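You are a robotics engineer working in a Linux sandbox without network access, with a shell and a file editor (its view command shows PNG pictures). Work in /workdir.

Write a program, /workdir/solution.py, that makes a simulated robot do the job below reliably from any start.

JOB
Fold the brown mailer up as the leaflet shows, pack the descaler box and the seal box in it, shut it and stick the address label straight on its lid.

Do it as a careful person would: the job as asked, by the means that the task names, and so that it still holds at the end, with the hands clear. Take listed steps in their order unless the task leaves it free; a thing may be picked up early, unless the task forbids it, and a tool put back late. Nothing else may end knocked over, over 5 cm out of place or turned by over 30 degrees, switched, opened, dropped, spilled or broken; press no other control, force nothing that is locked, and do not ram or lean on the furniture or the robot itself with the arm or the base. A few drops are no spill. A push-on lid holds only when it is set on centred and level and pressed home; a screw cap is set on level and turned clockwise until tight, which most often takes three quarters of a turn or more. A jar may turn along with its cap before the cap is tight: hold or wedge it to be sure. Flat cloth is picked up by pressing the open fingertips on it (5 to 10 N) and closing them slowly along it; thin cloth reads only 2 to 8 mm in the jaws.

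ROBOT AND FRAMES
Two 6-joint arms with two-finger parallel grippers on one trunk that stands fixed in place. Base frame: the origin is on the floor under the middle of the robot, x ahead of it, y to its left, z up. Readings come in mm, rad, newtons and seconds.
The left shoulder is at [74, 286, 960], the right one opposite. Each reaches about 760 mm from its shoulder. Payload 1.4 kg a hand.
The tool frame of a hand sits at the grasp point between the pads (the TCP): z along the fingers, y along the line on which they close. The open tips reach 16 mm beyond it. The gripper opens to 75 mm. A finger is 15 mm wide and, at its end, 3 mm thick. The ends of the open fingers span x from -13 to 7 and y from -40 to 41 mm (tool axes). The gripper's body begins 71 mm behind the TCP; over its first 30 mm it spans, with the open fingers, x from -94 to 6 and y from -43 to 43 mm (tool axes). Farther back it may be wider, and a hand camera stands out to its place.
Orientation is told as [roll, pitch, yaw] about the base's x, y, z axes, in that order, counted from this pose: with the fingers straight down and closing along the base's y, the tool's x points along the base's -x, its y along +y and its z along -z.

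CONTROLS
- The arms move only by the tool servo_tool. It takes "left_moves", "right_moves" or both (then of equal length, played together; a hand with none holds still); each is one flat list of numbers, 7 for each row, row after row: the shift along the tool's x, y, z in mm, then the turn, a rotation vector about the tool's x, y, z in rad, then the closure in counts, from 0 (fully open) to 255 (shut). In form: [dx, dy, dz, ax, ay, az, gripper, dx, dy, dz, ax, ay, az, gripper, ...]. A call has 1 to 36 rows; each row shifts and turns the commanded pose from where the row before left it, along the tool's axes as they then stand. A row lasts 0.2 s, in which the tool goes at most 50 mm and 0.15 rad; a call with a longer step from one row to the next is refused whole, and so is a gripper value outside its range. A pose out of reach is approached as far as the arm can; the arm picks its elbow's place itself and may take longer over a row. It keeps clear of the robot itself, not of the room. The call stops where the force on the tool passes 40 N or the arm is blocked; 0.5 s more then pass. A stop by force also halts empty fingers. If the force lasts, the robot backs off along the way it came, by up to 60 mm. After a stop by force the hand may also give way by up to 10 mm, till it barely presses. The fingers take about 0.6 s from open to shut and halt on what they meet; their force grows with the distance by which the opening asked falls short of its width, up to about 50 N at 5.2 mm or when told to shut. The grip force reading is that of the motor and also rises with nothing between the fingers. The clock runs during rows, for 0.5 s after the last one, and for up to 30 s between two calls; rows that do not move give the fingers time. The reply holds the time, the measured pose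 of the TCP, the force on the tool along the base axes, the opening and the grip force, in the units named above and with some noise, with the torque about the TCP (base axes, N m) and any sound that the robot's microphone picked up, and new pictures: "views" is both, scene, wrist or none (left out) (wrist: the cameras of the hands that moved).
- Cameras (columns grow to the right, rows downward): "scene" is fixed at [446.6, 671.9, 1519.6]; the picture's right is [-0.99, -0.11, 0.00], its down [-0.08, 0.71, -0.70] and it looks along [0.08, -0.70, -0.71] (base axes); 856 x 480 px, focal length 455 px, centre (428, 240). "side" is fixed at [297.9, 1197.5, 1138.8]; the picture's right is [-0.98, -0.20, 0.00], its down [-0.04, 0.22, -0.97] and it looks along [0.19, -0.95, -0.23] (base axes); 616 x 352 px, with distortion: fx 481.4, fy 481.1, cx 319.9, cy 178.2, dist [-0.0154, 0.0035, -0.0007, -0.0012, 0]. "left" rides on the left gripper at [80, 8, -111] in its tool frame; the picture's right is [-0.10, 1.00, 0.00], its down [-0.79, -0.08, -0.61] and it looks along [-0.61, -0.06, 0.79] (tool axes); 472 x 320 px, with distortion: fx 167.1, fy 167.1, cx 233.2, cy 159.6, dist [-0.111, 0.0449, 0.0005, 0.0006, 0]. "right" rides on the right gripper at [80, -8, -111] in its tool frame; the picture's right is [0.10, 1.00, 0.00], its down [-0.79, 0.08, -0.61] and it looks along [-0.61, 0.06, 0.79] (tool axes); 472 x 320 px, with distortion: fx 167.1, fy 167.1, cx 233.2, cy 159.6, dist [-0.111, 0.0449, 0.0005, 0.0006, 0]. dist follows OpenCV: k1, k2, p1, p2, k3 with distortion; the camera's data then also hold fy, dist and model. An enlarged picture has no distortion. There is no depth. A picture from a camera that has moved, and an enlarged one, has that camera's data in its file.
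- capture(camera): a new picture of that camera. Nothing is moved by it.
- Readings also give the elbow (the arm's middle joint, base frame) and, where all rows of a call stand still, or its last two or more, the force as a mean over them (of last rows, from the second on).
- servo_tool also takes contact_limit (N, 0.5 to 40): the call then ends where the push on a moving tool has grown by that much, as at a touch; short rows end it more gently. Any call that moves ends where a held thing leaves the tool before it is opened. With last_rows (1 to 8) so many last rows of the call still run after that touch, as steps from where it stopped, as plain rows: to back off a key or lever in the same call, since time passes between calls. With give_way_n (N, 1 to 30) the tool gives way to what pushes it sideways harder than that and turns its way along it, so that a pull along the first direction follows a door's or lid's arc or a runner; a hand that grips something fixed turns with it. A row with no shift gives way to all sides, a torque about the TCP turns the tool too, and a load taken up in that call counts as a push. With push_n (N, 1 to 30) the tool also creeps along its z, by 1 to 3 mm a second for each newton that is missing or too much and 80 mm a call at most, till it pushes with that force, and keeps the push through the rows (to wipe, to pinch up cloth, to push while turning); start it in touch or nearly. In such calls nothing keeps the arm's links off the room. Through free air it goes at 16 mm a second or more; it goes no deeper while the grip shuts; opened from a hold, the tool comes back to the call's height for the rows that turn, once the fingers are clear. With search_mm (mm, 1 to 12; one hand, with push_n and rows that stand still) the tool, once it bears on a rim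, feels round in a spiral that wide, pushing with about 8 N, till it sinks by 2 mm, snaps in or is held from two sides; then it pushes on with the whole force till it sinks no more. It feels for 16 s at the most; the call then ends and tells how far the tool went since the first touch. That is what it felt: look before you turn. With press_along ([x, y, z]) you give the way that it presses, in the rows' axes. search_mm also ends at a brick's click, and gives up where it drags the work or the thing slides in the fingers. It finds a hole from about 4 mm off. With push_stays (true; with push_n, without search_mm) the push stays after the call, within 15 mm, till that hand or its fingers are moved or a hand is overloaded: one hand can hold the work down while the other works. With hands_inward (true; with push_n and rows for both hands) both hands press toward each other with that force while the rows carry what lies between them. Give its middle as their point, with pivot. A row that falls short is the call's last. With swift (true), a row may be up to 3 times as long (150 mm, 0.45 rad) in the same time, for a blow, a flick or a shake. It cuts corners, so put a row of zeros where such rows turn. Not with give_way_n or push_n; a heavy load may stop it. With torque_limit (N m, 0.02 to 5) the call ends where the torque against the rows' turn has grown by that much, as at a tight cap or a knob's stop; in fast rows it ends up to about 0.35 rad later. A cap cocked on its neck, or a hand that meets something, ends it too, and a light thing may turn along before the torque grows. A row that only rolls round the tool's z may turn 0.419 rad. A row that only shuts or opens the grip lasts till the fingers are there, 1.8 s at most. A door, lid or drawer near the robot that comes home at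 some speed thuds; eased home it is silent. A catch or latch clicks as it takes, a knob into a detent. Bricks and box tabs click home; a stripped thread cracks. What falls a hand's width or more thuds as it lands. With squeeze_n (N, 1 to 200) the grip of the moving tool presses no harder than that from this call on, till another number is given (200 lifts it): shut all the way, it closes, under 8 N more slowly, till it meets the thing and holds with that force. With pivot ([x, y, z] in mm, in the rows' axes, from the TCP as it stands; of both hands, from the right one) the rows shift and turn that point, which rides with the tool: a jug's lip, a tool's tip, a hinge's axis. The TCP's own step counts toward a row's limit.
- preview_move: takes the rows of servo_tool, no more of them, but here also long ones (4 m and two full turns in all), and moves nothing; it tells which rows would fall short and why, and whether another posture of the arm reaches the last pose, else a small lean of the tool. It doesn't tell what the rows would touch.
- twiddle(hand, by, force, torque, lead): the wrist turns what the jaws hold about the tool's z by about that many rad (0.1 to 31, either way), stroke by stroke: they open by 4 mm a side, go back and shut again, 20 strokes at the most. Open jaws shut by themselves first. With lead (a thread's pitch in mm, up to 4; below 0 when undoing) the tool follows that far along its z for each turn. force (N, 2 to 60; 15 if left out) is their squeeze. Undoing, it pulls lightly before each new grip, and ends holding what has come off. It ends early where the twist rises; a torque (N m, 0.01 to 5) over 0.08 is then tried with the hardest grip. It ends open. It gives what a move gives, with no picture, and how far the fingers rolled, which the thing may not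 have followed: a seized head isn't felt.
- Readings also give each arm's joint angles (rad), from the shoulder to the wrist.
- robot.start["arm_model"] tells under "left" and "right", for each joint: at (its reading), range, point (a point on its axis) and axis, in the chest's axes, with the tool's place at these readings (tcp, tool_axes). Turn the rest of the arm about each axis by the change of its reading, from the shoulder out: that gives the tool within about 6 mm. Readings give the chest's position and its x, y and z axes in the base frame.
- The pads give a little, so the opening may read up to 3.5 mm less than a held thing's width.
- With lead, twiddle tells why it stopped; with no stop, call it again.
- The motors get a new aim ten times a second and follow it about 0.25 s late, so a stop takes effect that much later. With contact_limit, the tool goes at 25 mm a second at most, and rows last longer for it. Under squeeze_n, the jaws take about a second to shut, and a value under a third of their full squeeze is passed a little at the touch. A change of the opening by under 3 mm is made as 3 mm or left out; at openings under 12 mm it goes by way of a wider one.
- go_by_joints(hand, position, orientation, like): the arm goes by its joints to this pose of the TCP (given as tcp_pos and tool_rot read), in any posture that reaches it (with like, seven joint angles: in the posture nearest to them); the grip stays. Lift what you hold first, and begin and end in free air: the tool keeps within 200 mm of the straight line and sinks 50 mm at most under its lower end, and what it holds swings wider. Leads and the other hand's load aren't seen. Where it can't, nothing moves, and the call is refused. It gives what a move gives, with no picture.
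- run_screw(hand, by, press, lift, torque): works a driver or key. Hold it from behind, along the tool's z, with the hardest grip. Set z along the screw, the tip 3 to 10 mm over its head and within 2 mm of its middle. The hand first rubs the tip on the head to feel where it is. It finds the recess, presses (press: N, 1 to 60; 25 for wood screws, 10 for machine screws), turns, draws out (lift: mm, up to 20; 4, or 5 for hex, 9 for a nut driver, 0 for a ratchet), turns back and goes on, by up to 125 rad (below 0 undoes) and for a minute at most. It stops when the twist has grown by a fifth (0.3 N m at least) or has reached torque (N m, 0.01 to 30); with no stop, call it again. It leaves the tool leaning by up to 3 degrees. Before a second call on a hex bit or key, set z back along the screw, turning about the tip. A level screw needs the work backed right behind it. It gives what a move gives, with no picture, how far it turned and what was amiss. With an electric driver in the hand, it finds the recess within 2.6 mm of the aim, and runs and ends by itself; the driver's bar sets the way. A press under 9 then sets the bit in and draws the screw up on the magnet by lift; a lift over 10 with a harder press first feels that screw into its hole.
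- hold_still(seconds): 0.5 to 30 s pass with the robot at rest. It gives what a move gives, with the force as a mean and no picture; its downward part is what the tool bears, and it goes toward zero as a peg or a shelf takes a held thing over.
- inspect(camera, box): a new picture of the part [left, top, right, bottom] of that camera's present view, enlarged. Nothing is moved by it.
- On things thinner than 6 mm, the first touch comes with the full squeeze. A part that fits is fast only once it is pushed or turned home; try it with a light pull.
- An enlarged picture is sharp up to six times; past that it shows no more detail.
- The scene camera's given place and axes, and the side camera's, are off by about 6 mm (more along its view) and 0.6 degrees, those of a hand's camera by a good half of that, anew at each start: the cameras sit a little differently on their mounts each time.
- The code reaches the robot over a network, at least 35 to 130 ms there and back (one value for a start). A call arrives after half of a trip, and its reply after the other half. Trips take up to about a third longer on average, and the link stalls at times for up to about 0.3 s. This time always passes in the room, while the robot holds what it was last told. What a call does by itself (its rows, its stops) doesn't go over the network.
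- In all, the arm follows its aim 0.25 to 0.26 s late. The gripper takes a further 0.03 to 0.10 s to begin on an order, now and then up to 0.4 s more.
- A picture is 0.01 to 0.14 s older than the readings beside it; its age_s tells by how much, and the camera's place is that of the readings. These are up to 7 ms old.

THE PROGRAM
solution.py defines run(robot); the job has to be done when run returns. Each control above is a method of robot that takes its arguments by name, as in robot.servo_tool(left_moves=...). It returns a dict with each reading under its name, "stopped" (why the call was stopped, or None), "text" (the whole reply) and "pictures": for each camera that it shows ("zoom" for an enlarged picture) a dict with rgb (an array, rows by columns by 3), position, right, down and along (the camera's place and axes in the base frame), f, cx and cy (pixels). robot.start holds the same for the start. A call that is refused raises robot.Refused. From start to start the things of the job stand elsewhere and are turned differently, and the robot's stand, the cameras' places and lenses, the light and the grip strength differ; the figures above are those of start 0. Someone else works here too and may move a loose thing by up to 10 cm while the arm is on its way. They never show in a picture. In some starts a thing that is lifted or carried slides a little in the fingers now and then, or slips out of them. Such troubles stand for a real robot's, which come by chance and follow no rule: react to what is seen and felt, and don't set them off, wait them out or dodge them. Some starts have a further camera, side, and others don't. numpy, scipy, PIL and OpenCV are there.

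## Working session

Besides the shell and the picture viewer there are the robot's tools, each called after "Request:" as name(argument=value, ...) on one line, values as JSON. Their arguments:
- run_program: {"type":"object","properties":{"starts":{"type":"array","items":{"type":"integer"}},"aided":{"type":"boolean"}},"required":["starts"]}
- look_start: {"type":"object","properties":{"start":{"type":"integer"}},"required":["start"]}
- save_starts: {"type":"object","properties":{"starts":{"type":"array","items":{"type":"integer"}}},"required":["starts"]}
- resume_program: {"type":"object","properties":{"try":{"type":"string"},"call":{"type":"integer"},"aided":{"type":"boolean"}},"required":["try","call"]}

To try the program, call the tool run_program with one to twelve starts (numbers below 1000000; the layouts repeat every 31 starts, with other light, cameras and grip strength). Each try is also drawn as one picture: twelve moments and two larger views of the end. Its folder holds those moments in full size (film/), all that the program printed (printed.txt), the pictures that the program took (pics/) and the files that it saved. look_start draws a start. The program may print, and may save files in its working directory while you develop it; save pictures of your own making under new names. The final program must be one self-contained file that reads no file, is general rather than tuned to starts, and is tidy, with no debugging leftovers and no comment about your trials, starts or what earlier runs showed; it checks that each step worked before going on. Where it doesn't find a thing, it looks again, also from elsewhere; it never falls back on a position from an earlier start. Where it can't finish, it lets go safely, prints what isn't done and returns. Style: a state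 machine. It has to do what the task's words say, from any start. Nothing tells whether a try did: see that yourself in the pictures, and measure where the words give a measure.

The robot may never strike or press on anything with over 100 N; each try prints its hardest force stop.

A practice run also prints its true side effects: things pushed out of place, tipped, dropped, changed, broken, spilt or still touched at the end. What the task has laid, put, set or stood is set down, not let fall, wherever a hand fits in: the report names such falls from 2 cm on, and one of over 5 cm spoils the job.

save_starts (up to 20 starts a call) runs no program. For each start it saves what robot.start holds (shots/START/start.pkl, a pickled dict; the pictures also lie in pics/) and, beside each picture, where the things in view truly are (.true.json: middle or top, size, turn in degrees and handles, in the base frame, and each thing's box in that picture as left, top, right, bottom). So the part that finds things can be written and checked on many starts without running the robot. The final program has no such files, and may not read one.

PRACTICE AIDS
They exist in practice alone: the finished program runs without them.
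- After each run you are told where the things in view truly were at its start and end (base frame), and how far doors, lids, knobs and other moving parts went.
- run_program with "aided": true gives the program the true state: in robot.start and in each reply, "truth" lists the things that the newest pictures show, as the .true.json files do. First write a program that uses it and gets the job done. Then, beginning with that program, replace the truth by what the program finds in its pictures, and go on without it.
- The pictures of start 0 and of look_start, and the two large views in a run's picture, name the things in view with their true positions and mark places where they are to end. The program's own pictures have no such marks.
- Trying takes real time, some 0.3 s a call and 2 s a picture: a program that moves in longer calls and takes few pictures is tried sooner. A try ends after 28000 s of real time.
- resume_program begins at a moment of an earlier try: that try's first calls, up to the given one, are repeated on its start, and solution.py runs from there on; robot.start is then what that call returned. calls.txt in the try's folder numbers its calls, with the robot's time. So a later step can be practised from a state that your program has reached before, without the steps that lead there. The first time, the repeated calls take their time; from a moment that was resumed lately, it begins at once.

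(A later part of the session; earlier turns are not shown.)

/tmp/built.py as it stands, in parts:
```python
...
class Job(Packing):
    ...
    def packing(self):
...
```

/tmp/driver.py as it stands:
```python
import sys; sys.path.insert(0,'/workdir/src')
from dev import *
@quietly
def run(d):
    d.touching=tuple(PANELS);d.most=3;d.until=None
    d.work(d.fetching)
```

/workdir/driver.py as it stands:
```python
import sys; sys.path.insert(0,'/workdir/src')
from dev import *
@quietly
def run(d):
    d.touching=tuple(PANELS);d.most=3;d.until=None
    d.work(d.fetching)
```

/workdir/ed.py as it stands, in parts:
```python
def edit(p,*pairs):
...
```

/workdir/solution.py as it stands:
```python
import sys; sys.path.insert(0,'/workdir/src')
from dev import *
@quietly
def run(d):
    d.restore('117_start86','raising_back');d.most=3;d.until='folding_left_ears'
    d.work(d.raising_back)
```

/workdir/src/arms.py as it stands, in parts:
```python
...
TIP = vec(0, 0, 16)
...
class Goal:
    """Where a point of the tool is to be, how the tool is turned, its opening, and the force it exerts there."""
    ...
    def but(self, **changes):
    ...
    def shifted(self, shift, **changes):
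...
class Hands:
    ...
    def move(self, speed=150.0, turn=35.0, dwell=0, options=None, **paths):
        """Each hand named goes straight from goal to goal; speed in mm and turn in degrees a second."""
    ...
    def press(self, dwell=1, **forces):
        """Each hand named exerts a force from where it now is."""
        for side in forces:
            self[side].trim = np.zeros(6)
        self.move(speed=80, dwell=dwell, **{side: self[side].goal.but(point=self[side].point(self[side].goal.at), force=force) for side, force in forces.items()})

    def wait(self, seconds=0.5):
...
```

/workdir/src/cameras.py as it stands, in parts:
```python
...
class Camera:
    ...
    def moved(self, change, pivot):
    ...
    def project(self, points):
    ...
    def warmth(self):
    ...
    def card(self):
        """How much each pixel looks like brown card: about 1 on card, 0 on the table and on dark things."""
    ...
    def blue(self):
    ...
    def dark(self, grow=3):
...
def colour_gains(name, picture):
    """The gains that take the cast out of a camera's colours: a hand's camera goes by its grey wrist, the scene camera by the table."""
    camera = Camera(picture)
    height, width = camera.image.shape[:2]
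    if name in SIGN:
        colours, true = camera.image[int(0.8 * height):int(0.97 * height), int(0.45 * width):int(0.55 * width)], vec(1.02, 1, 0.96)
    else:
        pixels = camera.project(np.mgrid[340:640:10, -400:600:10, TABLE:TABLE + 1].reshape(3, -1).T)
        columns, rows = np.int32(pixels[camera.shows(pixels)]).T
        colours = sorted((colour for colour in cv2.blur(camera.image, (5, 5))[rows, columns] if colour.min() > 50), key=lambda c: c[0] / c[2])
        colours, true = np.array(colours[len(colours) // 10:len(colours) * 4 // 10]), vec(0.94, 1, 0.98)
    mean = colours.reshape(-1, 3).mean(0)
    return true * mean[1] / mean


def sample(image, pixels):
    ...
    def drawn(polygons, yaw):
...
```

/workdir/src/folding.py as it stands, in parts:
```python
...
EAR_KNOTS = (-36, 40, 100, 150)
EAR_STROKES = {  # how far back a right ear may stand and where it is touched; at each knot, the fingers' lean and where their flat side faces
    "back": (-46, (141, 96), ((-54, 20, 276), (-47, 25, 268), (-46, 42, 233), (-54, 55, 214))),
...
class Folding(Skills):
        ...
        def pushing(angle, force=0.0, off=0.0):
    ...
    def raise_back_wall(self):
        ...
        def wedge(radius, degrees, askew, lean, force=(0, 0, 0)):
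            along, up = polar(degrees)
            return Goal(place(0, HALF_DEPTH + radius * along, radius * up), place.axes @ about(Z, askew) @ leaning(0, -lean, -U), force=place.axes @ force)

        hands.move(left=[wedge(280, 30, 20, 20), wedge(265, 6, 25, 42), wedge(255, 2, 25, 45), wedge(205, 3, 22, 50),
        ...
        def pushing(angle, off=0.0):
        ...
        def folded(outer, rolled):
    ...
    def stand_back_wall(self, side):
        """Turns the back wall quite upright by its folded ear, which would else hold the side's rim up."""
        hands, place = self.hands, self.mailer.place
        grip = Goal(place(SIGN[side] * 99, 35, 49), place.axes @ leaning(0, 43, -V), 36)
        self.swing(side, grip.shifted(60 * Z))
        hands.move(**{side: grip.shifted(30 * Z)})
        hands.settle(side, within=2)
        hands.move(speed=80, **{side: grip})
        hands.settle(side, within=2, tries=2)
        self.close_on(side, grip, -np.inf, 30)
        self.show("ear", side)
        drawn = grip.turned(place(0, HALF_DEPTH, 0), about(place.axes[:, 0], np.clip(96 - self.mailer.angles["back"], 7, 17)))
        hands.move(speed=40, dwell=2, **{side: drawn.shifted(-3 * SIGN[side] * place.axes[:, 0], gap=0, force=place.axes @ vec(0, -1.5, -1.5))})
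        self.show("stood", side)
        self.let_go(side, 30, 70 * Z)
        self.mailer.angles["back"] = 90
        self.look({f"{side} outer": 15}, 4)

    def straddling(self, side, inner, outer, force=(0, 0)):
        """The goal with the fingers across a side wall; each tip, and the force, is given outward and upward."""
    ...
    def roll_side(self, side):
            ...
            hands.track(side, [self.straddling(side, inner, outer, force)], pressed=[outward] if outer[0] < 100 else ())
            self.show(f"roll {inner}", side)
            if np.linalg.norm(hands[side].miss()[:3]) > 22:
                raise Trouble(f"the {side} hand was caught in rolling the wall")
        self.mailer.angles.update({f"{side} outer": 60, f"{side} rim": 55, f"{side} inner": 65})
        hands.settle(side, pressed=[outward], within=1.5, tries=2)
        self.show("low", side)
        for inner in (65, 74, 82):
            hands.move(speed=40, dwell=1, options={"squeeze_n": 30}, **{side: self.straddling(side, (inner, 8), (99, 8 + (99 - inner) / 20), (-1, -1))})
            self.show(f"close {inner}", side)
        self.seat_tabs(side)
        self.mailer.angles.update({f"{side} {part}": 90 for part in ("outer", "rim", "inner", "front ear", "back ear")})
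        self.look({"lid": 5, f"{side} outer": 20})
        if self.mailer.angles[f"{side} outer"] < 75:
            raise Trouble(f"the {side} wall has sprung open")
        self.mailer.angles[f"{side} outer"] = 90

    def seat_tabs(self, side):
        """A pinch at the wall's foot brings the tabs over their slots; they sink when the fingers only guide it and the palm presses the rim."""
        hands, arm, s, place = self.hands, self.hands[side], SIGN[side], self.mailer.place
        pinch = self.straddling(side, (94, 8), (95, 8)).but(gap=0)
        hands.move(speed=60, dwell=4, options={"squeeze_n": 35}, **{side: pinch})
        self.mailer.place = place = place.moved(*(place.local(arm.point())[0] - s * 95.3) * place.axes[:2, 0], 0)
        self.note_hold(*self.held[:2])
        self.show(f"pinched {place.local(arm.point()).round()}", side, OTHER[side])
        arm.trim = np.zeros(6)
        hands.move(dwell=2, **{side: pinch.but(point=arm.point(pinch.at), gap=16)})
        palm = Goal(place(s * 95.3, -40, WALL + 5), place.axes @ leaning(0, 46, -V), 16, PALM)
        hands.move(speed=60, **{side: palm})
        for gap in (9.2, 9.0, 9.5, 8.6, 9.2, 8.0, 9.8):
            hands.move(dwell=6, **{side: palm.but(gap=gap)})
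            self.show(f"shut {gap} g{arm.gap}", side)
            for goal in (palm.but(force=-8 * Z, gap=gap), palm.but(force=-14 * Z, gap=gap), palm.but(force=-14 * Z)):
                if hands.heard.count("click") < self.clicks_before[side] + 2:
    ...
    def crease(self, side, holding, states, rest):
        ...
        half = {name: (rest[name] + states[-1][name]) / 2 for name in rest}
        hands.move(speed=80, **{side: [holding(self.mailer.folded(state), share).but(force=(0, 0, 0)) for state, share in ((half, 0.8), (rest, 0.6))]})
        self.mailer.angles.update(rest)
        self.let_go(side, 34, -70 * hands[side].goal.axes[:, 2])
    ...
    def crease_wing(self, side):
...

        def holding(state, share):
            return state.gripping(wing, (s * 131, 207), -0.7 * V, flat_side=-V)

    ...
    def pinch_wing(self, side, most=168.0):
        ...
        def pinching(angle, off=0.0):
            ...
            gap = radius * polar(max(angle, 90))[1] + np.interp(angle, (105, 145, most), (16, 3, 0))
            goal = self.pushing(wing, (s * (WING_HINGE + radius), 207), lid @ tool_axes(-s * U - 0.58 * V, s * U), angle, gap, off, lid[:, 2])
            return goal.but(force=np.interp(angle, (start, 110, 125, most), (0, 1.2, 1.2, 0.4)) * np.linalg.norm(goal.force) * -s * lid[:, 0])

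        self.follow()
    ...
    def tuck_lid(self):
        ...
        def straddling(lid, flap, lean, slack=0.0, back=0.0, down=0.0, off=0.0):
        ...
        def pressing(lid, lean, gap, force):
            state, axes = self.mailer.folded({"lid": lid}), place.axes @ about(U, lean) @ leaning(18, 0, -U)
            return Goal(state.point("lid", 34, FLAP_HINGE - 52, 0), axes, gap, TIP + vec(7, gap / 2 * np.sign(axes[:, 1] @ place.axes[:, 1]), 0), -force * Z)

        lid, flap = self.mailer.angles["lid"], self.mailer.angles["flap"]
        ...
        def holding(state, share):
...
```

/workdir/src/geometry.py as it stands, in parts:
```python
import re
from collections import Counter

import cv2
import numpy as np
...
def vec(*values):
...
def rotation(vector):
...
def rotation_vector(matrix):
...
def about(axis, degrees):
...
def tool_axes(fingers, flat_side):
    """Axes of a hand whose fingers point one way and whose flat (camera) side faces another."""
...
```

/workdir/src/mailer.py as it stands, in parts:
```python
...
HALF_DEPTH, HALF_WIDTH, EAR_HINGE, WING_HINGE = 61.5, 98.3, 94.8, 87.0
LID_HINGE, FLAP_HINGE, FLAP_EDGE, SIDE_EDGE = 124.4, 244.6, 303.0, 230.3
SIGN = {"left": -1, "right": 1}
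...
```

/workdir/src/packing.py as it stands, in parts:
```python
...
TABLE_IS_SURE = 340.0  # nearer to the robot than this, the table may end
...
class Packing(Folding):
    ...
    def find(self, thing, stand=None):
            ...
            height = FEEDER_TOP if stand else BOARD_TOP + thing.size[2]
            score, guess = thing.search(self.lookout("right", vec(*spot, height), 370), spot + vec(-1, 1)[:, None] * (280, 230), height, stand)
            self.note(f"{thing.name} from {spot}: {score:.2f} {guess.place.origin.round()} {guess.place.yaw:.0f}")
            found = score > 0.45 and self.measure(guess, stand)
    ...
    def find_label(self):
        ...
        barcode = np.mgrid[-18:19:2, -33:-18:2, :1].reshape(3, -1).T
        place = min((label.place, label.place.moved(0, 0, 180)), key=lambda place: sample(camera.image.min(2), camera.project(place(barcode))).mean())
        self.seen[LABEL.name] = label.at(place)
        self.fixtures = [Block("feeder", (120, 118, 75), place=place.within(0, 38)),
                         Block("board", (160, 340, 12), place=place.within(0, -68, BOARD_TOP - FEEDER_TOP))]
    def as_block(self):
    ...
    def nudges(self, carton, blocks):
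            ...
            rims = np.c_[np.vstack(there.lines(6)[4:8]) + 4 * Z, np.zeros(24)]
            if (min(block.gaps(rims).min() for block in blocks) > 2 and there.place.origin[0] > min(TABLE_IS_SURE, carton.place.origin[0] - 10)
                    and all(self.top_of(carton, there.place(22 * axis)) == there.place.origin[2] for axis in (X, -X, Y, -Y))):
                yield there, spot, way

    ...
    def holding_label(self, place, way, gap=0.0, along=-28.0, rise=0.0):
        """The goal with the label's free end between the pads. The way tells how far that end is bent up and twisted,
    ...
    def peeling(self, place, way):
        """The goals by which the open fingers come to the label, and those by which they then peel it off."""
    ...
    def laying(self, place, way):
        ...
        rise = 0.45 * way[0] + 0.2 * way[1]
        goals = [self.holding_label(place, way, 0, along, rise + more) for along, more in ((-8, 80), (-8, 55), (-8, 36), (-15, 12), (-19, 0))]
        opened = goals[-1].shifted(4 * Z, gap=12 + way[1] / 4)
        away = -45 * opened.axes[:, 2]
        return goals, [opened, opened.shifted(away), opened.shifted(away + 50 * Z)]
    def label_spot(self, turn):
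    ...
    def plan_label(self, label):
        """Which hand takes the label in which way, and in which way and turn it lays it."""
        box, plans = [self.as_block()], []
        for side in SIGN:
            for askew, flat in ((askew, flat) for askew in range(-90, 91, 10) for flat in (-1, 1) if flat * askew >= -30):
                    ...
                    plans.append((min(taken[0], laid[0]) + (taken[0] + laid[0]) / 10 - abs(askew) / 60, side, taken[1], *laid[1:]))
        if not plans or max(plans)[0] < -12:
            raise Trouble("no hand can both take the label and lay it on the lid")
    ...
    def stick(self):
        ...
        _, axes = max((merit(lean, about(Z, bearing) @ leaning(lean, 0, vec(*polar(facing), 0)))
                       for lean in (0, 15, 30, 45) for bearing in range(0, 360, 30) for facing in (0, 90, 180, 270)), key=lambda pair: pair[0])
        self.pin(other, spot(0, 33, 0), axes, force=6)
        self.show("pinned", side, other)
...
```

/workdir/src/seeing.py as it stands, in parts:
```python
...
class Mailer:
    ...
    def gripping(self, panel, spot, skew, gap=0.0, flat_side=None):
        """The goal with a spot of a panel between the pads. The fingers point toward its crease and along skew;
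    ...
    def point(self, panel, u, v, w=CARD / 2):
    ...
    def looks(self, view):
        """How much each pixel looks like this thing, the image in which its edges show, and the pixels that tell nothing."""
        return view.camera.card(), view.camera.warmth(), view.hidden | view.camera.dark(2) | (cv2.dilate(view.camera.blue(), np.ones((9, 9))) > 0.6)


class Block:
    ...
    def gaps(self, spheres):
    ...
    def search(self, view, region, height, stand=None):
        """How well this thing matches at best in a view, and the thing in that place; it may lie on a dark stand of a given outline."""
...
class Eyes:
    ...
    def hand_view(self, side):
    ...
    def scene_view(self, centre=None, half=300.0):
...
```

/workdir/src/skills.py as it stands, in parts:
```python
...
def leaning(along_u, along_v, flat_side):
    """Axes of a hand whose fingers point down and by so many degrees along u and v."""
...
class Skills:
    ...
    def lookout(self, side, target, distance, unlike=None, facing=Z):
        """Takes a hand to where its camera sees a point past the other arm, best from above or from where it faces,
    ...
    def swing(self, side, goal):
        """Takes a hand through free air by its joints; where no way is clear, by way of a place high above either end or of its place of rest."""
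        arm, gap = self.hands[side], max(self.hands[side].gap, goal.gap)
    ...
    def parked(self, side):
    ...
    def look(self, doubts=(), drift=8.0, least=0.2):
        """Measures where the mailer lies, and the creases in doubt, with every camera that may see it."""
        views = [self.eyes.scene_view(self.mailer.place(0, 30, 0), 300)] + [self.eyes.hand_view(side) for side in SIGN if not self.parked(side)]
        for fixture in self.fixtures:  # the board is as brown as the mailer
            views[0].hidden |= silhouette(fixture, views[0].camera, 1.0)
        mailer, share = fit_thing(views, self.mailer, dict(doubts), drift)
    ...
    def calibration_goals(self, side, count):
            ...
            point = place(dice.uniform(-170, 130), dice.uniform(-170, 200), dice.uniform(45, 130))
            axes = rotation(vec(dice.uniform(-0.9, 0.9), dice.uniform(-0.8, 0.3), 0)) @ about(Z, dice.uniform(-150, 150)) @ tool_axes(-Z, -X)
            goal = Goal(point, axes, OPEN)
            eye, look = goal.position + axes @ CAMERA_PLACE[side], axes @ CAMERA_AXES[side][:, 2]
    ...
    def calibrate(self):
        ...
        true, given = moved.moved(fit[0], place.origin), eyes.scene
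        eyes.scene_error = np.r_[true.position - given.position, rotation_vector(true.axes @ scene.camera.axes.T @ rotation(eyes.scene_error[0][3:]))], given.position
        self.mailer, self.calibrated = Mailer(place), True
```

```bash
cd /workdir && cp -r src old/src_118 && cat > /tmp/e.py <<'EOF'
from ed import edit
edit('src/arms.py',
('''        for side in forces:
            self[side].trim = np.zeros(6)
        self.move(speed=80, dwell=dwell, **{side: self[side].goal.but(point=self[side].point(self[side].goal.at), force=force) for side, force in forces.items()})
''','''        goals = {}
        for side, force in forces.items():
            arm = self[side]
            arm.trim, goals[side] = np.zeros(6), arm.goal.but(point=arm.point(arm.goal.at), force=force)
        self.move(speed=80, dwell=dwell, **goals)
'''))
edit('src/cameras.py',
('''        colours = sorted((colour for colour in cv2.blur(camera.image, (5, 5))[rows, columns] if colour.min() > 50), key=lambda c: c[0] / c[2])
''','''        colours = cv2.blur(camera.image, (5, 5))[rows, columns]
        colours = sorted(colours[colours.min(1) > 50], key=lambda colour: colour[0] / colour[2])
'''))
edit('src/seeing.py',
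('''        return view.camera.card(), view.camera.warmth(), view.hidden | view.camera.dark(2) | (cv2.dilate(view.camera.blue(), np.ones((9, 9))) > 0.6)
''','''        camera = view.camera
        return camera.card(), camera.warmth(), view.hidden | camera.dark(2) | (cv2.dilate(camera.blue(), np.ones((9, 9))) > 0.6)
'''))
edit('src/skills.py',
('''by its joints; where no way is clear, by way of a place high above either end or of its place of rest."""''','''by its joints; where no way is clear, by way of its place of rest or of one above either end."""'''),
('''        views = [self.eyes.scene_view(self.mailer.place(0, 30, 0), 300)] + [self.eyes.hand_view(side) for side in SIGN if not self.parked(side)]
''','''        views = [self.eyes.scene_view(self.mailer.place(0, 30, 0), 300)]
        views += [self.eyes.hand_view(side) for side in SIGN if not self.parked(side)]
'''),
('''            axes = rotation(vec(dice.uniform(-0.9, 0.9), dice.uniform(-0.8, 0.3), 0)) @ about(Z, dice.uniform(-150, 150)) @ tool_axes(-Z, -X)
''','''            tilt = rotation(vec(dice.uniform(-0.9, 0.9), dice.uniform(-0.8, 0.3), 0))
            axes = tilt @ about(Z, dice.uniform(-150, 150)) @ tool_axes(-Z, -X)
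'''),
('''        eyes.scene_error = np.r_[true.position - given.position, rotation_vector(true.axes @ scene.camera.axes.T @ rotation(eyes.scene_error[0][3:]))], given.position
''','''        eyes.scene_error = np.r_[true.position - given.position, rotation_vector(true.axes @ scene.camera.axes.T)], given.position
'''))
edit('src/folding.py',
('''EAR_STROKES = {  # how far back a right ear may stand and where it is touched; at each knot, the fingers' lean and where their flat side faces''',
 '''EAR_STROKES = {  # how far back a right ear may stand, where it is touched, and at each knot the fingers' lean and where they face'''),
('''            return Goal(place(0, HALF_DEPTH + radius * along, radius * up), place.axes @ about(Z, askew) @ leaning(0, -lean, -U), force=place.axes @ force)
''','''            axes = place.axes @ about(Z, askew) @ leaning(0, -lean, -U)
            return Goal(place(0, HALF_DEPTH + radius * along, radius * up), axes, force=place.axes @ force)
'''),
('''        hands.move(speed=40, dwell=2, **{side: drawn.shifted(-3 * SIGN[side] * place.axes[:, 0], gap=0, force=place.axes @ vec(0, -1.5, -1.5))})
''','''        drawn = drawn.shifted(-3 * SIGN[side] * place.axes[:, 0], gap=0, force=place.axes @ vec(0, -1.5, -1.5))
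        hands.move(speed=40, dwell=2, **{side: drawn})
'''),
('''            hands.move(speed=40, dwell=1, options={"squeeze_n": 30}, **{side: self.straddling(side, (inner, 8), (99, 8 + (99 - inner) / 20), (-1, -1))})
''','''            closing = self.straddling(side, (inner, 8), (99, 8 + (99 - inner) / 20), (-1, -1))
            hands.move(speed=40, dwell=1, options={"squeeze_n": 30}, **{side: closing})
'''),
('''"""A pinch at the wall's foot brings the tabs over their slots; they sink when the fingers only guide it and the palm presses the rim."""''',
 '''"""A pinch at the wall's foot brings the tabs over their slots; the fingers then only guide it while the palm presses the rim."""'''),
('''        hands.move(speed=80, **{side: [holding(self.mailer.folded(state), share).but(force=(0, 0, 0)) for state, share in ((half, 0.8), (rest, 0.6))]})
''','''        back = [holding(self.mailer.folded(state), share).but(force=(0, 0, 0)) for state, share in ((half, 0.8), (rest, 0.6))]
        hands.move(speed=80, **{side: back})
'''),
('''            goal = self.pushing(wing, (s * (WING_HINGE + radius), 207), lid @ tool_axes(-s * U - 0.58 * V, s * U), angle, gap, off, lid[:, 2])
            return goal.but(force=np.interp(angle, (start, 110, 125, most), (0, 1.2, 1.2, 0.4)) * np.linalg.norm(goal.force) * -s * lid[:, 0])
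''','''            axes, share = lid @ tool_axes(-s * U - 0.58 * V, s * U), np.interp(angle, (start, 110, 125, most), (0, 1.2, 1.2, 0.4))
            goal = self.pushing(wing, (s * (WING_HINGE + radius), 207), axes, angle, gap, off, lid[:, 2])
            return goal.but(force=share * np.linalg.norm(goal.force) * -s * lid[:, 0])
'''),
('''            return Goal(state.point("lid", 34, FLAP_HINGE - 52, 0), axes, gap, TIP + vec(7, gap / 2 * np.sign(axes[:, 1] @ place.axes[:, 1]), 0), -force * Z)
''','''            at = TIP + vec(7, gap / 2 * np.sign(axes[:, 1] @ place.axes[:, 1]), 0)
            return Goal(state.point("lid", 34, FLAP_HINGE - 52, 0), axes, gap, at, -force * Z)
'''),
('''        def holding(state, share):
            return state.gripping(wing,''','''        def holding(state, _):
            return state.gripping(wing,'''))
edit('src/packing.py',
('''            score, guess = thing.search(self.lookout("right", vec(*spot, height), 370), spot + vec(-1, 1)[:, None] * (280, 230), height, stand)
''','''            view = self.lookout("right", vec(*spot, height), 370)
            score, guess = thing.search(view, spot + vec(-1, 1)[:, None] * (280, 230), height, stand)
'''),
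('''        place = min((label.place, label.place.moved(0, 0, 180)), key=lambda place: sample(camera.image.min(2), camera.project(place(barcode))).mean())
''','''        place = min((label.place, label.place.moved(0, 0, 180)),
                    key=lambda place: sample(camera.image.min(2), camera.project(place(barcode))).mean())
'''),
('''            if (min(block.gaps(rims).min() for block in blocks) > 2 and there.place.origin[0] > min(TABLE_IS_SURE, carton.place.origin[0] - 10)
''','''            if (min(block.gaps(rims).min() for block in blocks) > 2
                    and there.place.origin[0] > min(TABLE_IS_SURE, carton.place.origin[0] - 10)
'''),
('''        goals = [self.holding_label(place, way, 0, along, rise + more) for along, more in ((-8, 80), (-8, 55), (-8, 36), (-15, 12), (-19, 0))]
''','''        goals = [self.holding_label(place, way, 0, along, rise + more)
                 for along, more in ((-8, 80), (-8, 55), (-8, 36), (-15, 12), (-19, 0))]
'''),
(('''        box, plans = [self.as_block()], []
''','''        if not plans or max(plans)[0] < -12:'''),'''        def taking(side, way):
            room = self.room(side, sum(self.peeling(label.place, way), []), self.fixtures)
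            return min(12, room) - abs(way[0] - 20) / 8 - way[1] / 6, way

        def laying(side, way, turn):
            room = self.room(side, sum(self.laying(self.label_spot(turn), way), []), [self.as_block(), *self.fixtures])
            return min(12, room) - abs(way[0] - 30) / 8 - way[1] / 6, way, turn

        plans = []
        for side, askew, flat in product(SIGN, range(-90, 91, 10), (-1, 1)):
            if flat * askew < -30:
                continue
            twists = (0, 12, 24, 36) if abs(askew) > 30 else (0,)
            taken = max(taking(side, (bend, twist, askew, flat)) for bend, twist in product((5, 20, 35, 50), twists))
            if taken[0] > -20:
                laid = max(laying(side, (bend, twist, askew, flat), turn) for bend, twist, turn in product((22, 30, 40, 50), twists, (0, 180)))
                plans.append((min(taken[0], laid[0]) + (taken[0] + laid[0]) / 10 - abs(askew) / 60, side, taken[1], *laid[1:]))
'''),
('''                       for lean in (0, 15, 30, 45) for bearing in range(0, 360, 30) for facing in (0, 90, 180, 270)), key=lambda pair: pair[0])
''','''                       for lean, bearing, facing in product((0, 15, 30, 45), range(0, 360, 30), (0, 90, 180, 270))), key=lambda pair: pair[0])
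'''))
edit('src/geometry.py',('from collections import Counter\n','from collections import Counter\nfrom itertools import product\n'))
EOF
cat ed.py; PYTHONPATH=. python3 /tmp/e.py && sed -n 270,300p src/packing.py
```

```text
def edit(p,*pairs):
    s=open(p).read()
    for a,b in pairs:
        if isinstance(a,tuple):
            i=s.index(a[0]);j=s.index(a[1],i);s=s[:i]+b+s[j:]
        else:
            assert s.count(a)==1,(p,a,s.count(a));s=s.replace(a,b)
    open(p,'w').write(s)
        away = -45 * opened.axes[:, 2]
        return goals, [opened, opened.shifted(away), opened.shifted(away + 50 * Z)]

    def label_spot(self, turn):
        return self.mailer.place.within(12, 1, WALL + CARD / 2, turn)

    def plan_label(self, label):
        """Which hand takes the label in which way, and in which way and turn it lays it."""
        def taking(side, way):
            room = self.room(side, sum(self.peeling(label.place, way), []), self.fixtures)
            return min(12, room) - abs(way[0] - 20) / 8 - way[1] / 6, way

        def laying(side, way, turn):
            room = self.room(side, sum(self.laying(self.label_spot(turn), way), []), [self.as_block(), *self.fixtures])
            return min(12, room) - abs(way[0] - 30) / 8 - way[1] / 6, way, turn

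        plans = []
        for side, askew, flat in product(SIGN, range(-90, 91, 10), (-1, 1)):
            if flat * askew < -30:
                continue
            twists = (0, 12, 24, 36) if abs(askew) > 30 else (0,)
            taken = max(taking(side, (bend, twist, askew, flat)) for bend, twist in product((5, 20, 35, 50), twists))
            if taken[0] > -20:
                laid = max(laying(side, (bend, twist, askew, flat), turn) for bend, twist, turn in product((22, 30, 40, 50), twists, (0, 180)))
                plans.append((min(taken[0], laid[0]) + (taken[0] + laid[0]) / 10 - abs(askew) / 60, side, taken[1], *laid[1:]))
        if not plans or max(plans)[0] < -12:
            raise Trouble("no hand can both take the label and lay it on the lid")
        self.note(f"plan {max(plans)}")
        return max(plans)[1:]

    def label_is_on_feeder(self):
```

```bash
cd /workdir && cp driver.py solution.py && time python3 mock.py 3 2>&1 | tail -5
```

```text
MOCK raising_right_ raise_side 379 {'right feeder': 1}
MOCK raising_right_ raise_side 380 {'right feeder': 1}
MOCK rolling_right_ roll_side 426 {'right feeder': 9}
MOCK rolling_right_ roll_side 429 {'right feeder': 11}
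mock done []
real	4m29.078s
user	4m23.311s
sys	0m0.264s
```

Request:
run_program(starts=[92,93,94,95,96,97,98,99,100,101,102,104], aided=true)

```text
start 92: the program ran to its end; ended at 1340 s after 836 calls; force stops 0; side effects: none; picture: runs/119_start92/film.png
truly, at the start (base frame, mm): brown mailer middle [379.0, 241.0, 741.0], turned -41.0 degrees; descaler box middle [391.0, -250.0, 762.0], turned -35.0 degrees; brown mailer inside top [381.0, 244.0, 743.0], turned -41.0 degrees; seal box middle [440.0, -181.0, 761.0], turned -35.0 degrees; address label middle [496.0, -101.0, 827.0], turned -35.0 degrees; service pack board middle [457.0, -156.0, 746.0], turned -35.0 degrees; brown mailer front wall middle [318.0, 170.0, 741.0], turned to 0.0 degrees (shut 90.0, open 0.0); label feeder middle [518.0, -70.0, 789.0], turned -35.0 degrees; brown mailer right front ear middle [412.0, 91.0, 741.0], turned to -0.0 degrees (shut 90.0, open 0.0); brown mailer left front ear middle [226.0, 251.0, 741.0], turned to -0.0 degrees (shut 90.0, open 0.0); brown mailer right outer wall middle [477.0, 156.0, 741.0], turned to 0.0 degrees (shut 90.0, open 0.0); brown mailer left outer wall middle [280.0, 326.0, 741.0], turned to 0.0 degrees (shut 90.0, open 0.0); brown mailer right wall top middle [504.0, 133.0, 741.0], turned to 0.0 degrees (shut 90.0, open 0.0); brown mailer left wall top middle [254.0, 348.0, 741.0], turned to 0.0 degrees (shut 90.0, open 0.0); brown mailer right inner wall middle [530.0, 111.0, 741.0], turned to 0.0 degrees (shut 90.0, open 0.0); brown mailer back wall middle [440.0, 311.0, 741.0], turned to -0.0 degrees (shut 90.0, open 0.0)
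truly, at the end (base frame, mm): brown mailer middle [366.0, 203.0, 741.0], turned -86.0 degrees; descaler box middle [376.0, 234.0, 753.0], turned 5.0 degrees; brown mailer inside top [370.0, 203.0, 743.0], turned -86.0 degrees; seal box middle [390.0, 170.0, 752.0], turned 5.0 degrees; address label middle [364.0, 190.0, 804.0], turned 94.0 degrees; brown mailer left wall top middle [359.0, 298.0, 805.0], turned to 84.8 degrees (shut 90.0, open 0.0); brown mailer left front ear middle [325.0, 295.0, 772.0], turned to 89.5 degrees (shut 90.0, open 0.0); brown mailer left outer wall middle [359.0, 301.0, 773.0], turned to 89.6 degrees (shut 90.0, open 0.0); brown mailer left inner wall middle [360.0, 294.0, 774.0], turned to 94.5 degrees (shut 90.0, open 0.0); brown mailer left lid wing middle [360.0, 289.0, 779.0], turned to 91.3 degrees (shut 90.0, open 0.0); brown mailer left back ear middle [393.0, 300.0, 771.0], turned to 89.6 degrees (shut 90.0, open 0.0)
truly, parts that move: brown mailer front wall turns from 90 (shut) to 0 (open) degrees: 0 at the start, 0 to 136.9 on the way, 89.4 at the end; brown mailer right front ear turns from 90 (shut) to 0 (open) degrees: -0 at the start, -3.9 to 149.5 on the way, 89.6 at the end; brown mailer left front ear turns from 90 (shut) to 0 (open) degrees: -0 at the start, -3.9 to 151.5 on the way, 89.5 at the end; brown mailer right outer wall turns from 90 (shut) to 0 (open) degrees: 0 at the start, 0 to 90.4 on the way, 89.7 at the end; brown mailer left outer wall turns from 90 (shut) to 0 (open) degrees: 0 at the start, 0 to 90.4 on the way, 89.6 at the end; brown mailer right wall top turns from 90 (shut) to 0 (open) degrees: 0 at the start, 0 to 82.4 on the way, 79.4 at the end; brown mailer left wall top turns from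 90 (shut) to 0 (open) degrees: 0 at the start, 0 to 99.4 on the way, 84.8 at the end; brown mailer right inner wall turns from 90 (shut) to 0 (open) degrees: 0 at the start, -0.2 to 109.7 on the way, 99.9 at the end
reached
checking

start 93: the program ran to its end; ended at 1421 s after 894 calls; force stops 0; side effects: none; picture: runs/119_start93/film.png
truly, at the start (base frame, mm): brown mailer middle [424.0, 115.0, 741.0], turned -84.0 degrees; descaler box middle [561.0, -416.0, 762.0], turned -17.0 degrees; brown mailer inside top [428.0, 115.0, 743.0], turned -84.0 degrees; seal box middle [586.0, -335.0, 761.0], turned -17.0 degrees; address label middle [616.0, -241.0, 827.0], turned -17.0 degrees; brown mailer right front ear middle [345.0, -16.0, 741.0], turned to -0.0 degrees (shut 90.0, open 0.0); brown mailer front wall middle [332.0, 106.0, 741.0], turned to 0.0 degrees (shut 90.0, open 0.0); brown mailer right outer wall middle [437.0, -15.0, 741.0], turned to 0.0 degrees (shut 90.0, open 0.0); brown mailer right wall top middle [440.0, -49.0, 741.0], turned to 0.0 degrees (shut 90.0, open 0.0); brown mailer right inner wall middle [443.0, -84.0, 741.0], turned to 0.0 degrees (shut 90.0, open 0.0); brown mailer left front ear middle [321.0, 228.0, 741.0], turned to -0.0 degrees (shut 90.0, open 0.0); brown mailer right back ear middle [527.0, 2.0, 741.0], turned to 0.0 degrees (shut 90.0, open 0.0); brown mailer left outer wall middle [412.0, 244.0, 741.0], turned to 0.0 degrees (shut 90.0, open 0.0); brown mailer back wall middle [517.0, 124.0, 741.0], turned to -0.0 degrees (shut 90.0, open 0.0); brown mailer left wall top middle [408.0, 279.0, 741.0], turned to 0.0 degrees (shut 90.0, open 0.0); brown mailer left inner wall middle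 [405.0, 313.0, 741.0], turned to 0.0 degrees (shut 90.0, open 0.0)
truly, at the end (base frame, mm): brown mailer middle [358.0, 197.0, 741.0], turned -83.0 degrees; descaler box middle [365.0, 227.0, 753.0], turned 8.0 degrees; brown mailer inside top [362.0, 197.0, 743.0], turned -83.0 degrees; seal box middle [384.0, 164.0, 752.0], turned 7.0 degrees; address label middle [357.0, 184.0, 804.0], turned 98.0 degrees; brown mailer left wall top middle [347.0, 291.0, 805.0], turned to 81.4 degrees (shut 90.0, open 0.0); brown mailer left front ear middle [313.0, 287.0, 772.0], turned to 89.5 degrees (shut 90.0, open 0.0); brown mailer left outer wall middle [346.0, 295.0, 773.0], turned to 89.6 degrees (shut 90.0, open 0.0); brown mailer left inner wall middle [347.0, 287.0, 775.0], turned to 97.9 degrees (shut 90.0, open 0.0); brown mailer left lid wing middle [348.0, 282.0, 779.0], turned to 92.2 degrees (shut 90.0, open 0.0); brown mailer left back ear middle [380.0, 295.0, 771.0], turned to 89.6 degrees (shut 90.0, open 0.0)
truly, parts that move: brown mailer right front ear turns from 90 (shut) to 0 (open) degrees: -0 at the start, -3.8 to 150.3 on the way, 89.6 at the end; brown mailer front wall turns from 90 (shut) to 0 (open) degrees: 0 at the start, 0 to 136.8 on the way, 89.3 at the end; brown mailer right outer wall turns from 90 (shut) to 0 (open) degrees: 0 at the start, 0 to 90.4 on the way, 89.7 at the end; brown mailer right wall top turns from 90 (shut) to 0 (open) degrees: 0 at the start, 0 to 80.6 on the way, 78 at the end; brown mailer right inner wall turns from 90 (shut) to 0 (open) degrees: 0 at the start, 0 to 111.5 on the way, 101.2 at the end; brown mailer left front ear turns from 90 (shut) to 0 (open) degrees: -0 at the start, -3.8 to 148.2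 on the way, 89.5 at the end; brown mailer right back ear turns from 90 (shut) to 0 (open) degrees: 0 at the start, -78.8 to 147.2 on the way, 89.6 at the end; brown mailer left outer wall turns from 90 (shut) to 0 (open) degrees: 0 at the start, 0 to 90.4 on the way, 89.6 at the end
reached
checking

start 94: the program ran to its end; ended at 1594 s after 1009 calls; force stops 0; side effects: none; picture: runs/119_start94/film.png
truly, at the start (base frame, mm): brown mailer middle [410.0, 231.0, 741.0], turned -63.0 degrees; descaler box middle [424.0, -114.0, 762.0], turned -139.0 degrees; brown mailer inside top [414.0, 232.0, 743.0], turned -63.0 degrees; seal box middle [480.0, -178.0, 761.0], turned -139.0 degrees; address label middle [543.0, -253.0, 827.0], turned -139.0 degrees; brown mailer front wall middle [327.0, 189.0, 741.0], turned to 0.0 degrees (shut 90.0, open 0.0); brown mailer right front ear middle [383.0, 80.0, 741.0], turned to -0.0 degrees (shut 90.0, open 0.0); brown mailer right outer wall middle [468.0, 114.0, 741.0], turned to 0.0 degrees (shut 90.0, open 0.0); brown mailer left front ear middle [273.0, 299.0, 741.0], turned to -0.0 degrees (shut 90.0, open 0.0); brown mailer right wall top middle [484.0, 83.0, 741.0], turned to 0.0 degrees (shut 90.0, open 0.0); brown mailer right inner wall middle [499.0, 53.0, 741.0], turned to 0.0 degrees (shut 90.0, open 0.0); brown mailer left outer wall middle [352.0, 347.0, 741.0], turned to 0.0 degrees (shut 90.0, open 0.0); brown mailer back wall middle [493.0, 272.0, 741.0], turned to -0.0 degrees (shut 90.0, open 0.0); brown mailer right back ear middle [547.0, 162.0, 741.0], turned to 0.0 degrees (shut 90.0, open 0.0); brown mailer left wall top middle [336.0, 378.0, 741.0], turned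 to 0.0 degrees (shut 90.0, open 0.0); brown mailer left inner wall middle [321.0, 409.0, 741.0], turned to 0.0 degrees (shut 90.0, open 0.0)
truly, at the end (base frame, mm): brown mailer middle [380.0, 198.0, 741.0], turned -86.0 degrees; descaler box middle [388.0, 230.0, 753.0], turned -175.0 degrees; brown mailer inside top [384.0, 198.0, 743.0], turned -86.0 degrees; seal box middle [403.0, 167.0, 752.0], turned -176.0 degrees; address label middle [382.0, 189.0, 804.0], turned -86.0 degrees; brown mailer left front ear middle [339.0, 290.0, 772.0], turned to 89.5 degrees (shut 90.0, open 0.0); label feeder middle [568.0, -282.0, 789.0], turned -139.0 degrees; brown mailer left wall top middle [373.0, 293.0, 805.0], turned to 81.6 degrees (shut 90.0, open 0.0)
truly, parts that move: brown mailer front wall turns from 90 (shut) to 0 (open) degrees: 0 at the start, 0 to 136.9 on the way, 89.2 at the end; brown mailer right front ear turns from 90 (shut) to 0 (open) degrees: -0 at the start, -4.3 to 155 on the way, 89.5 at the end; brown mailer right outer wall turns from 90 (shut) to 0 (open) degrees: 0 at the start, 0 to 90.4 on the way, 89.6 at the end; brown mailer left front ear turns from 90 (shut) to 0 (open) degrees: -0 at the start, -4.3 to 151.4 on the way, 89.5 at the end; brown mailer right wall top turns from 90 (shut) to 0 (open) degrees: 0 at the start, 0 to 99 on the way, 84.1 at the end; brown mailer right inner wall turns from 90 (shut) to 0 (open) degrees: 0 at the start, 0 to 110.2 on the way, 95.2 at the end; brown mailer left outer wall turns from 90 (shut) to 0 (open) degrees: 0 at the start, 0 to 90.4 on the way, 89.6 at the end; brown mailer back wall turns from 90 (shut) to 0 (open) degrees: -0 at the start, -0 to 161.9 on the way, 91.2 at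 the end
reached
checking

start 95: the program ran to its end; ended at 1343 s after 850 calls; force stops 0; side effects: none; picture: runs/119_start95/film.png
truly, at the start (base frame, mm): brown mailer middle [388.0, 266.0, 741.0], turned -88.0 degrees; descaler box middle [382.0, -234.0, 762.0], turned -39.0 degrees; brown mailer inside top [392.0, 267.0, 743.0], turned -88.0 degrees; seal box middle [436.0, -169.0, 761.0], turned -39.0 degrees; address label middle [498.0, -93.0, 827.0], turned -39.0 degrees; brown mailer right front ear middle [301.0, 140.0, 741.0], turned to -0.0 degrees (shut 90.0, open 0.0); brown mailer right outer wall middle [393.0, 136.0, 741.0], turned to 0.0 degrees (shut 90.0, open 0.0); brown mailer right wall top middle [394.0, 102.0, 741.0], turned to 0.0 degrees (shut 90.0, open 0.0); brown mailer front wall middle [295.0, 263.0, 741.0], turned to 0.0 degrees (shut 90.0, open 0.0); brown mailer right inner wall middle [396.0, 67.0, 741.0], turned to 0.0 degrees (shut 90.0, open 0.0); brown mailer right back ear middle [484.0, 148.0, 741.0], turned to 0.0 degrees (shut 90.0, open 0.0); brown mailer back wall middle [481.0, 270.0, 741.0], turned to -0.0 degrees (shut 90.0, open 0.0); brown mailer left front ear middle [291.0, 385.0, 741.0], turned to -0.0 degrees (shut 90.0, open 0.0); label feeder middle [522.0, -63.0, 789.0], turned -39.0 degrees; brown mailer left outer wall middle [383.0, 396.0, 741.0], turned to 0.0 degrees (shut 90.0, open 0.0); brown mailer right lid wing middle [577.0, 163.0, 741.0], turned to 0.0 degrees (shut 90.0, open 0.0)
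truly, at the end (base frame, mm): brown mailer middle [369.0, 195.0, 741.0], turned -86.0 degrees; descaler box middle [378.0, 225.0, 753.0], turned 4.0 degrees; brown mailer inside top [373.0, 195.0, 743.0], turned -86.0 degrees; seal box middle [392.0, 162.0, 752.0], turned 2.0 degrees; address label middle [364.0, 187.0, 804.0], turned 94.0 degrees; brown mailer left wall top middle [363.0, 290.0, 805.0], turned to 83.2 degrees (shut 90.0, open 0.0); brown mailer left front ear middle [328.0, 288.0, 772.0], turned to 89.5 degrees (shut 90.0, open 0.0); brown mailer left outer wall middle [362.0, 293.0, 773.0], turned to 89.6 degrees (shut 90.0, open 0.0); brown mailer left inner wall middle [363.0, 286.0, 774.0], turned to 96.1 degrees (shut 90.0, open 0.0); brown mailer left lid wing middle [364.0, 281.0, 779.0], turned to 90.7 degrees (shut 90.0, open 0.0); brown mailer left back ear middle [396.0, 292.0, 771.0], turned to 89.6 degrees (shut 90.0, open 0.0)
truly, parts that move: brown mailer right front ear turns from 90 (shut) to 0 (open) degrees: -0 at the start, -3.4 to 152.6 on the way, 89.5 at the end; brown mailer right outer wall turns from 90 (shut) to 0 (open) degrees: 0 at the start, -0.2 to 90.4 on the way, 89.6 at the end; brown mailer right wall top turns from 90 (shut) to 0 (open) degrees: 0 at the start, 0 to 99.2 on the way, 85.4 at the end; brown mailer front wall turns from 90 (shut) to 0 (open) degrees: 0 at the start, 0 to 136.5 on the way, 89.3 at the end; brown mailer right inner wall turns from 90 (shut) to 0 (open) degrees: 0 at the start, 0 to 106.7 on the way, 94 at the end; brown mailer right back ear turns from 90 (shut) to 0 (open) degrees: 0 at the start, -78.8 to 146.4 on the way, 89.6 at the end; brown mailer back wall turns from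 90 (shut) to 0 (open) degrees: -0 at the start, -0 to 162.9 on the way, 91 at the end; brown mailer left front ear turns from 90 (shut) to 0 (open) degrees: -0 at the start, -3.4 to 150.7 on the way, 89.5 at the end
reached
checking

start 96: the program ran to its end; ended at 1554 s after 909 calls; force stops 0; side effects: none; picture: runs/119_start96/film.png
truly, at the start (base frame, mm): brown mailer middle [359.0, 215.0, 741.0], turned -51.0 degrees; descaler box middle [651.0, -135.0, 762.0], turned 106.0 degrees; brown mailer inside top [362.0, 217.0, 743.0], turned -51.0 degrees; seal box middle [570.0, -159.0, 761.0], turned 106.0 degrees; address label middle [476.0, -186.0, 827.0], turned 106.0 degrees; brown mailer front wall middle [286.0, 156.0, 741.0], turned to 0.0 degrees (shut 90.0, open 0.0); brown mailer right front ear middle [364.0, 62.0, 741.0], turned to -0.0 degrees (shut 90.0, open 0.0); brown mailer right outer wall middle [440.0, 113.0, 741.0], turned to 0.0 degrees (shut 90.0, open 0.0); brown mailer left front ear middle [210.0, 252.0, 741.0], turned to -0.0 degrees (shut 90.0, open 0.0); brown mailer right wall top middle [462.0, 86.0, 741.0], turned to 0.0 degrees (shut 90.0, open 0.0); brown mailer left outer wall middle [277.0, 316.0, 741.0], turned to 0.0 degrees (shut 90.0, open 0.0); brown mailer back wall middle [431.0, 273.0, 741.0], turned to -0.0 degrees (shut 90.0, open 0.0); brown mailer right inner wall middle [484.0, 60.0, 741.0], turned to 0.0 degrees (shut 90.0, open 0.0); brown mailer left wall top middle [255.0, 343.0, 741.0], turned to 0.0 degrees (shut 90.0, open 0.0); brown mailer right back ear middle [507.0, 177.0, 741.0], turned to 0.0 degrees (shut 90.0, open 0.0); brown mailer left back ear middle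 [353.0, 367.0, 741.0], turned to 0.0 degrees (shut 90.0, open 0.0)
truly, at the end (base frame, mm): brown mailer middle [386.0, 200.0, 741.0], turned -86.0 degrees; descaler box middle [398.0, 232.0, 753.0], turned -176.0 degrees; brown mailer inside top [390.0, 200.0, 743.0], turned -86.0 degrees; seal box middle [407.0, 167.0, 752.0], turned -177.0 degrees; address label middle [381.0, 187.0, 804.0], turned 96.0 degrees; label feeder middle [439.0, -196.0, 789.0], turned 106.0 degrees; brown mailer left front ear middle [346.0, 292.0, 772.0], turned to 89.5 degrees (shut 90.0, open 0.0)
truly, parts that move: brown mailer front wall turns from 90 (shut) to 0 (open) degrees: 0 at the start, 0 to 135.8 on the way, 89.2 at the end; brown mailer right front ear turns from 90 (shut) to 0 (open) degrees: -0 at the start, -2.3 to 156.7 on the way, 89.6 at the end; brown mailer right outer wall turns from 90 (shut) to 0 (open) degrees: 0 at the start, 0 to 90.4 on the way, 89.7 at the end; brown mailer left front ear turns from 90 (shut) to 0 (open) degrees: -0 at the start, -2.3 to 150.2 on the way, 89.5 at the end; brown mailer right wall top turns from 90 (shut) to 0 (open) degrees: 0 at the start, 0 to 80.5 on the way, 77.7 at the end; brown mailer left outer wall turns from 90 (shut) to 0 (open) degrees: 0 at the start, 0 to 90.4 on the way, 89.6 at the end; brown mailer back wall turns from 90 (shut) to 0 (open) degrees: -0 at the start, -0 to 162.5 on the way, 91.2 at the end; brown mailer right inner wall turns from 90 (shut) to 0 (open) degrees: 0 at the start, -1.9 to 114.2 on the way, 101.5 at the end
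reached
checking

start 97: the program ran to its end; ended at 425 s after 215 calls; force stops 0; side effects: sp box lid is still touched; sp box flap is still touched; picture: runs/119_start97/film.png
truly, at the start (base frame, mm): brown mailer middle [437.0, 276.0, 741.0], turned -93.0 degrees; descaler box middle [379.0, -166.0, 762.0], turned -84.0 degrees; brown mailer inside top [441.0, 276.0, 743.0], turned -93.0 degrees; seal box middle [463.0, -158.0, 761.0], turned -84.0 degrees; address label middle [561.0, -149.0, 827.0], turned -84.0 degrees; brown mailer right front ear middle [339.0, 158.0, 741.0], turned to -0.0 degrees (shut 90.0, open 0.0); brown mailer front wall middle [344.0, 281.0, 741.0], turned to 0.0 degrees (shut 90.0, open 0.0); brown mailer right outer wall middle [430.0, 146.0, 741.0], turned to 0.0 degrees (shut 90.0, open 0.0); brown mailer right wall top middle [428.0, 111.0, 741.0], turned to 0.0 degrees (shut 90.0, open 0.0); brown mailer right inner wall middle [427.0, 77.0, 741.0], turned to 0.0 degrees (shut 90.0, open 0.0); brown mailer right back ear middle [522.0, 149.0, 741.0], turned to 0.0 degrees (shut 90.0, open 0.0); brown mailer left front ear middle [351.0, 403.0, 741.0], turned to -0.0 degrees (shut 90.0, open 0.0); brown mailer back wall middle [530.0, 271.0, 741.0], turned to -0.0 degrees (shut 90.0, open 0.0); brown mailer left outer wall middle [443.0, 406.0, 741.0], turned to 0.0 degrees (shut 90.0, open 0.0); brown mailer left wall top middle [445.0, 441.0, 741.0], turned to 0.0 degrees (shut 90.0, open 0.0); brown mailer left back ear middle [535.0, 393.0, 741.0], turned to 0.0 degrees (shut 90.0, open 0.0)
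truly, at the end (base frame, mm): brown mailer middle [367.0, 38.0, 744.0], turned 5.0 degrees; descaler box middle [379.0, -167.0, 762.0], turned -84.0 degrees; brown mailer inside top [367.0, 42.0, 745.0], turned 5.0 degrees; seal box middle [463.0, -158.0, 761.0], turned -84.0 degrees; address label middle [561.0, -149.0, 827.0], turned -84.0 degrees; brown mailer tuck flap middle [349.0, 222.0, 905.0], turned to -40.5 degrees (shut 90.0, open 0.0); brown mailer lid middle [355.0, 159.0, 852.0], turned to -14.9 degrees (shut 90.0, open 0.0); brown mailer right lid wing middle [465.0, 169.0, 853.0], turned to -0.0 degrees (shut 90.0, open 0.0); brown mailer left lid wing middle [245.0, 149.0, 852.0], turned to 0.1 degrees (shut 90.0, open 0.0); brown mailer back wall middle [360.0, 111.0, 775.0], turned to 66.9 degrees (shut 90.0, open 0.0); brown mailer right back ear middle [482.0, 122.0, 774.0], turned to 0.0 degrees (shut 90.0, open 0.0); brown mailer left back ear middle [238.0, 100.0, 772.0], turned to 0.0 degrees (shut 90.0, open 0.0); brown mailer right outer wall middle [496.0, 50.0, 745.0], turned to 0.2 degrees (shut 90.0, open 0.0); brown mailer left outer wall middle [238.0, 26.0, 743.0], turned to -0.3 degrees (shut 90.0, open 0.0); brown mailer right wall top middle [531.0, 53.0, 745.0], turned to 0.0 degrees (shut 90.0, open 0.0); brown mailer left wall top middle [203.0, 23.0, 743.0], turned to -0.0 degrees (shut 90.0, open 0.0)
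truly, parts that move: brown mailer right front ear turns from 90 (shut) to 0 (open) degrees: -0 at the start, -0 to -0 on the way, 0 at the end; brown mailer front wall turns from 90 (shut) to 0 (open) degrees: 0 at the start, 0 to 1.2 on the way, 0.9 at the end; brown mailer right outer wall turns from 90 (shut) to 0 (open) degrees: 0 at the start, 0 to 0.2 on the way, 0.2 at the end; brown mailer right wall top turns from 90 (shut) to 0 (open) degrees: 0 at the start, 0 to 0 on the way, 0 at the end; brown mailer right inner wall turns from 90 (shut) to 0 (open) degrees: 0 at the start, 0 to 0 on the way, 0 at the end; brown mailer right back ear turns from 90 (shut) to 0 (open) degrees: 0 at the start, 0 to 0.1 on the way, 0 at the end; brown mailer left front ear turns from 90 (shut) to 0 (open) degrees: -0 at the start, -0 to -0 on the way, 0 at the end; brown mailer back wall turns from 90 (shut) to 0 (open) degrees: -0 at the start, -0 to 124.3 on the way, 66.9 at the end
reached
raising_front
#187 raising_front: the left hand closed on nothing
#201 raising_front: the left hand cannot reach [349. 336. 866.]
#214 raising_front: the left hand cannot reach [336. 382. 925.]

start 98: the program ran to its end; ended at 1805 s after 1000 calls; force stops 0; side effects: none; picture: runs/119_start98/film.png
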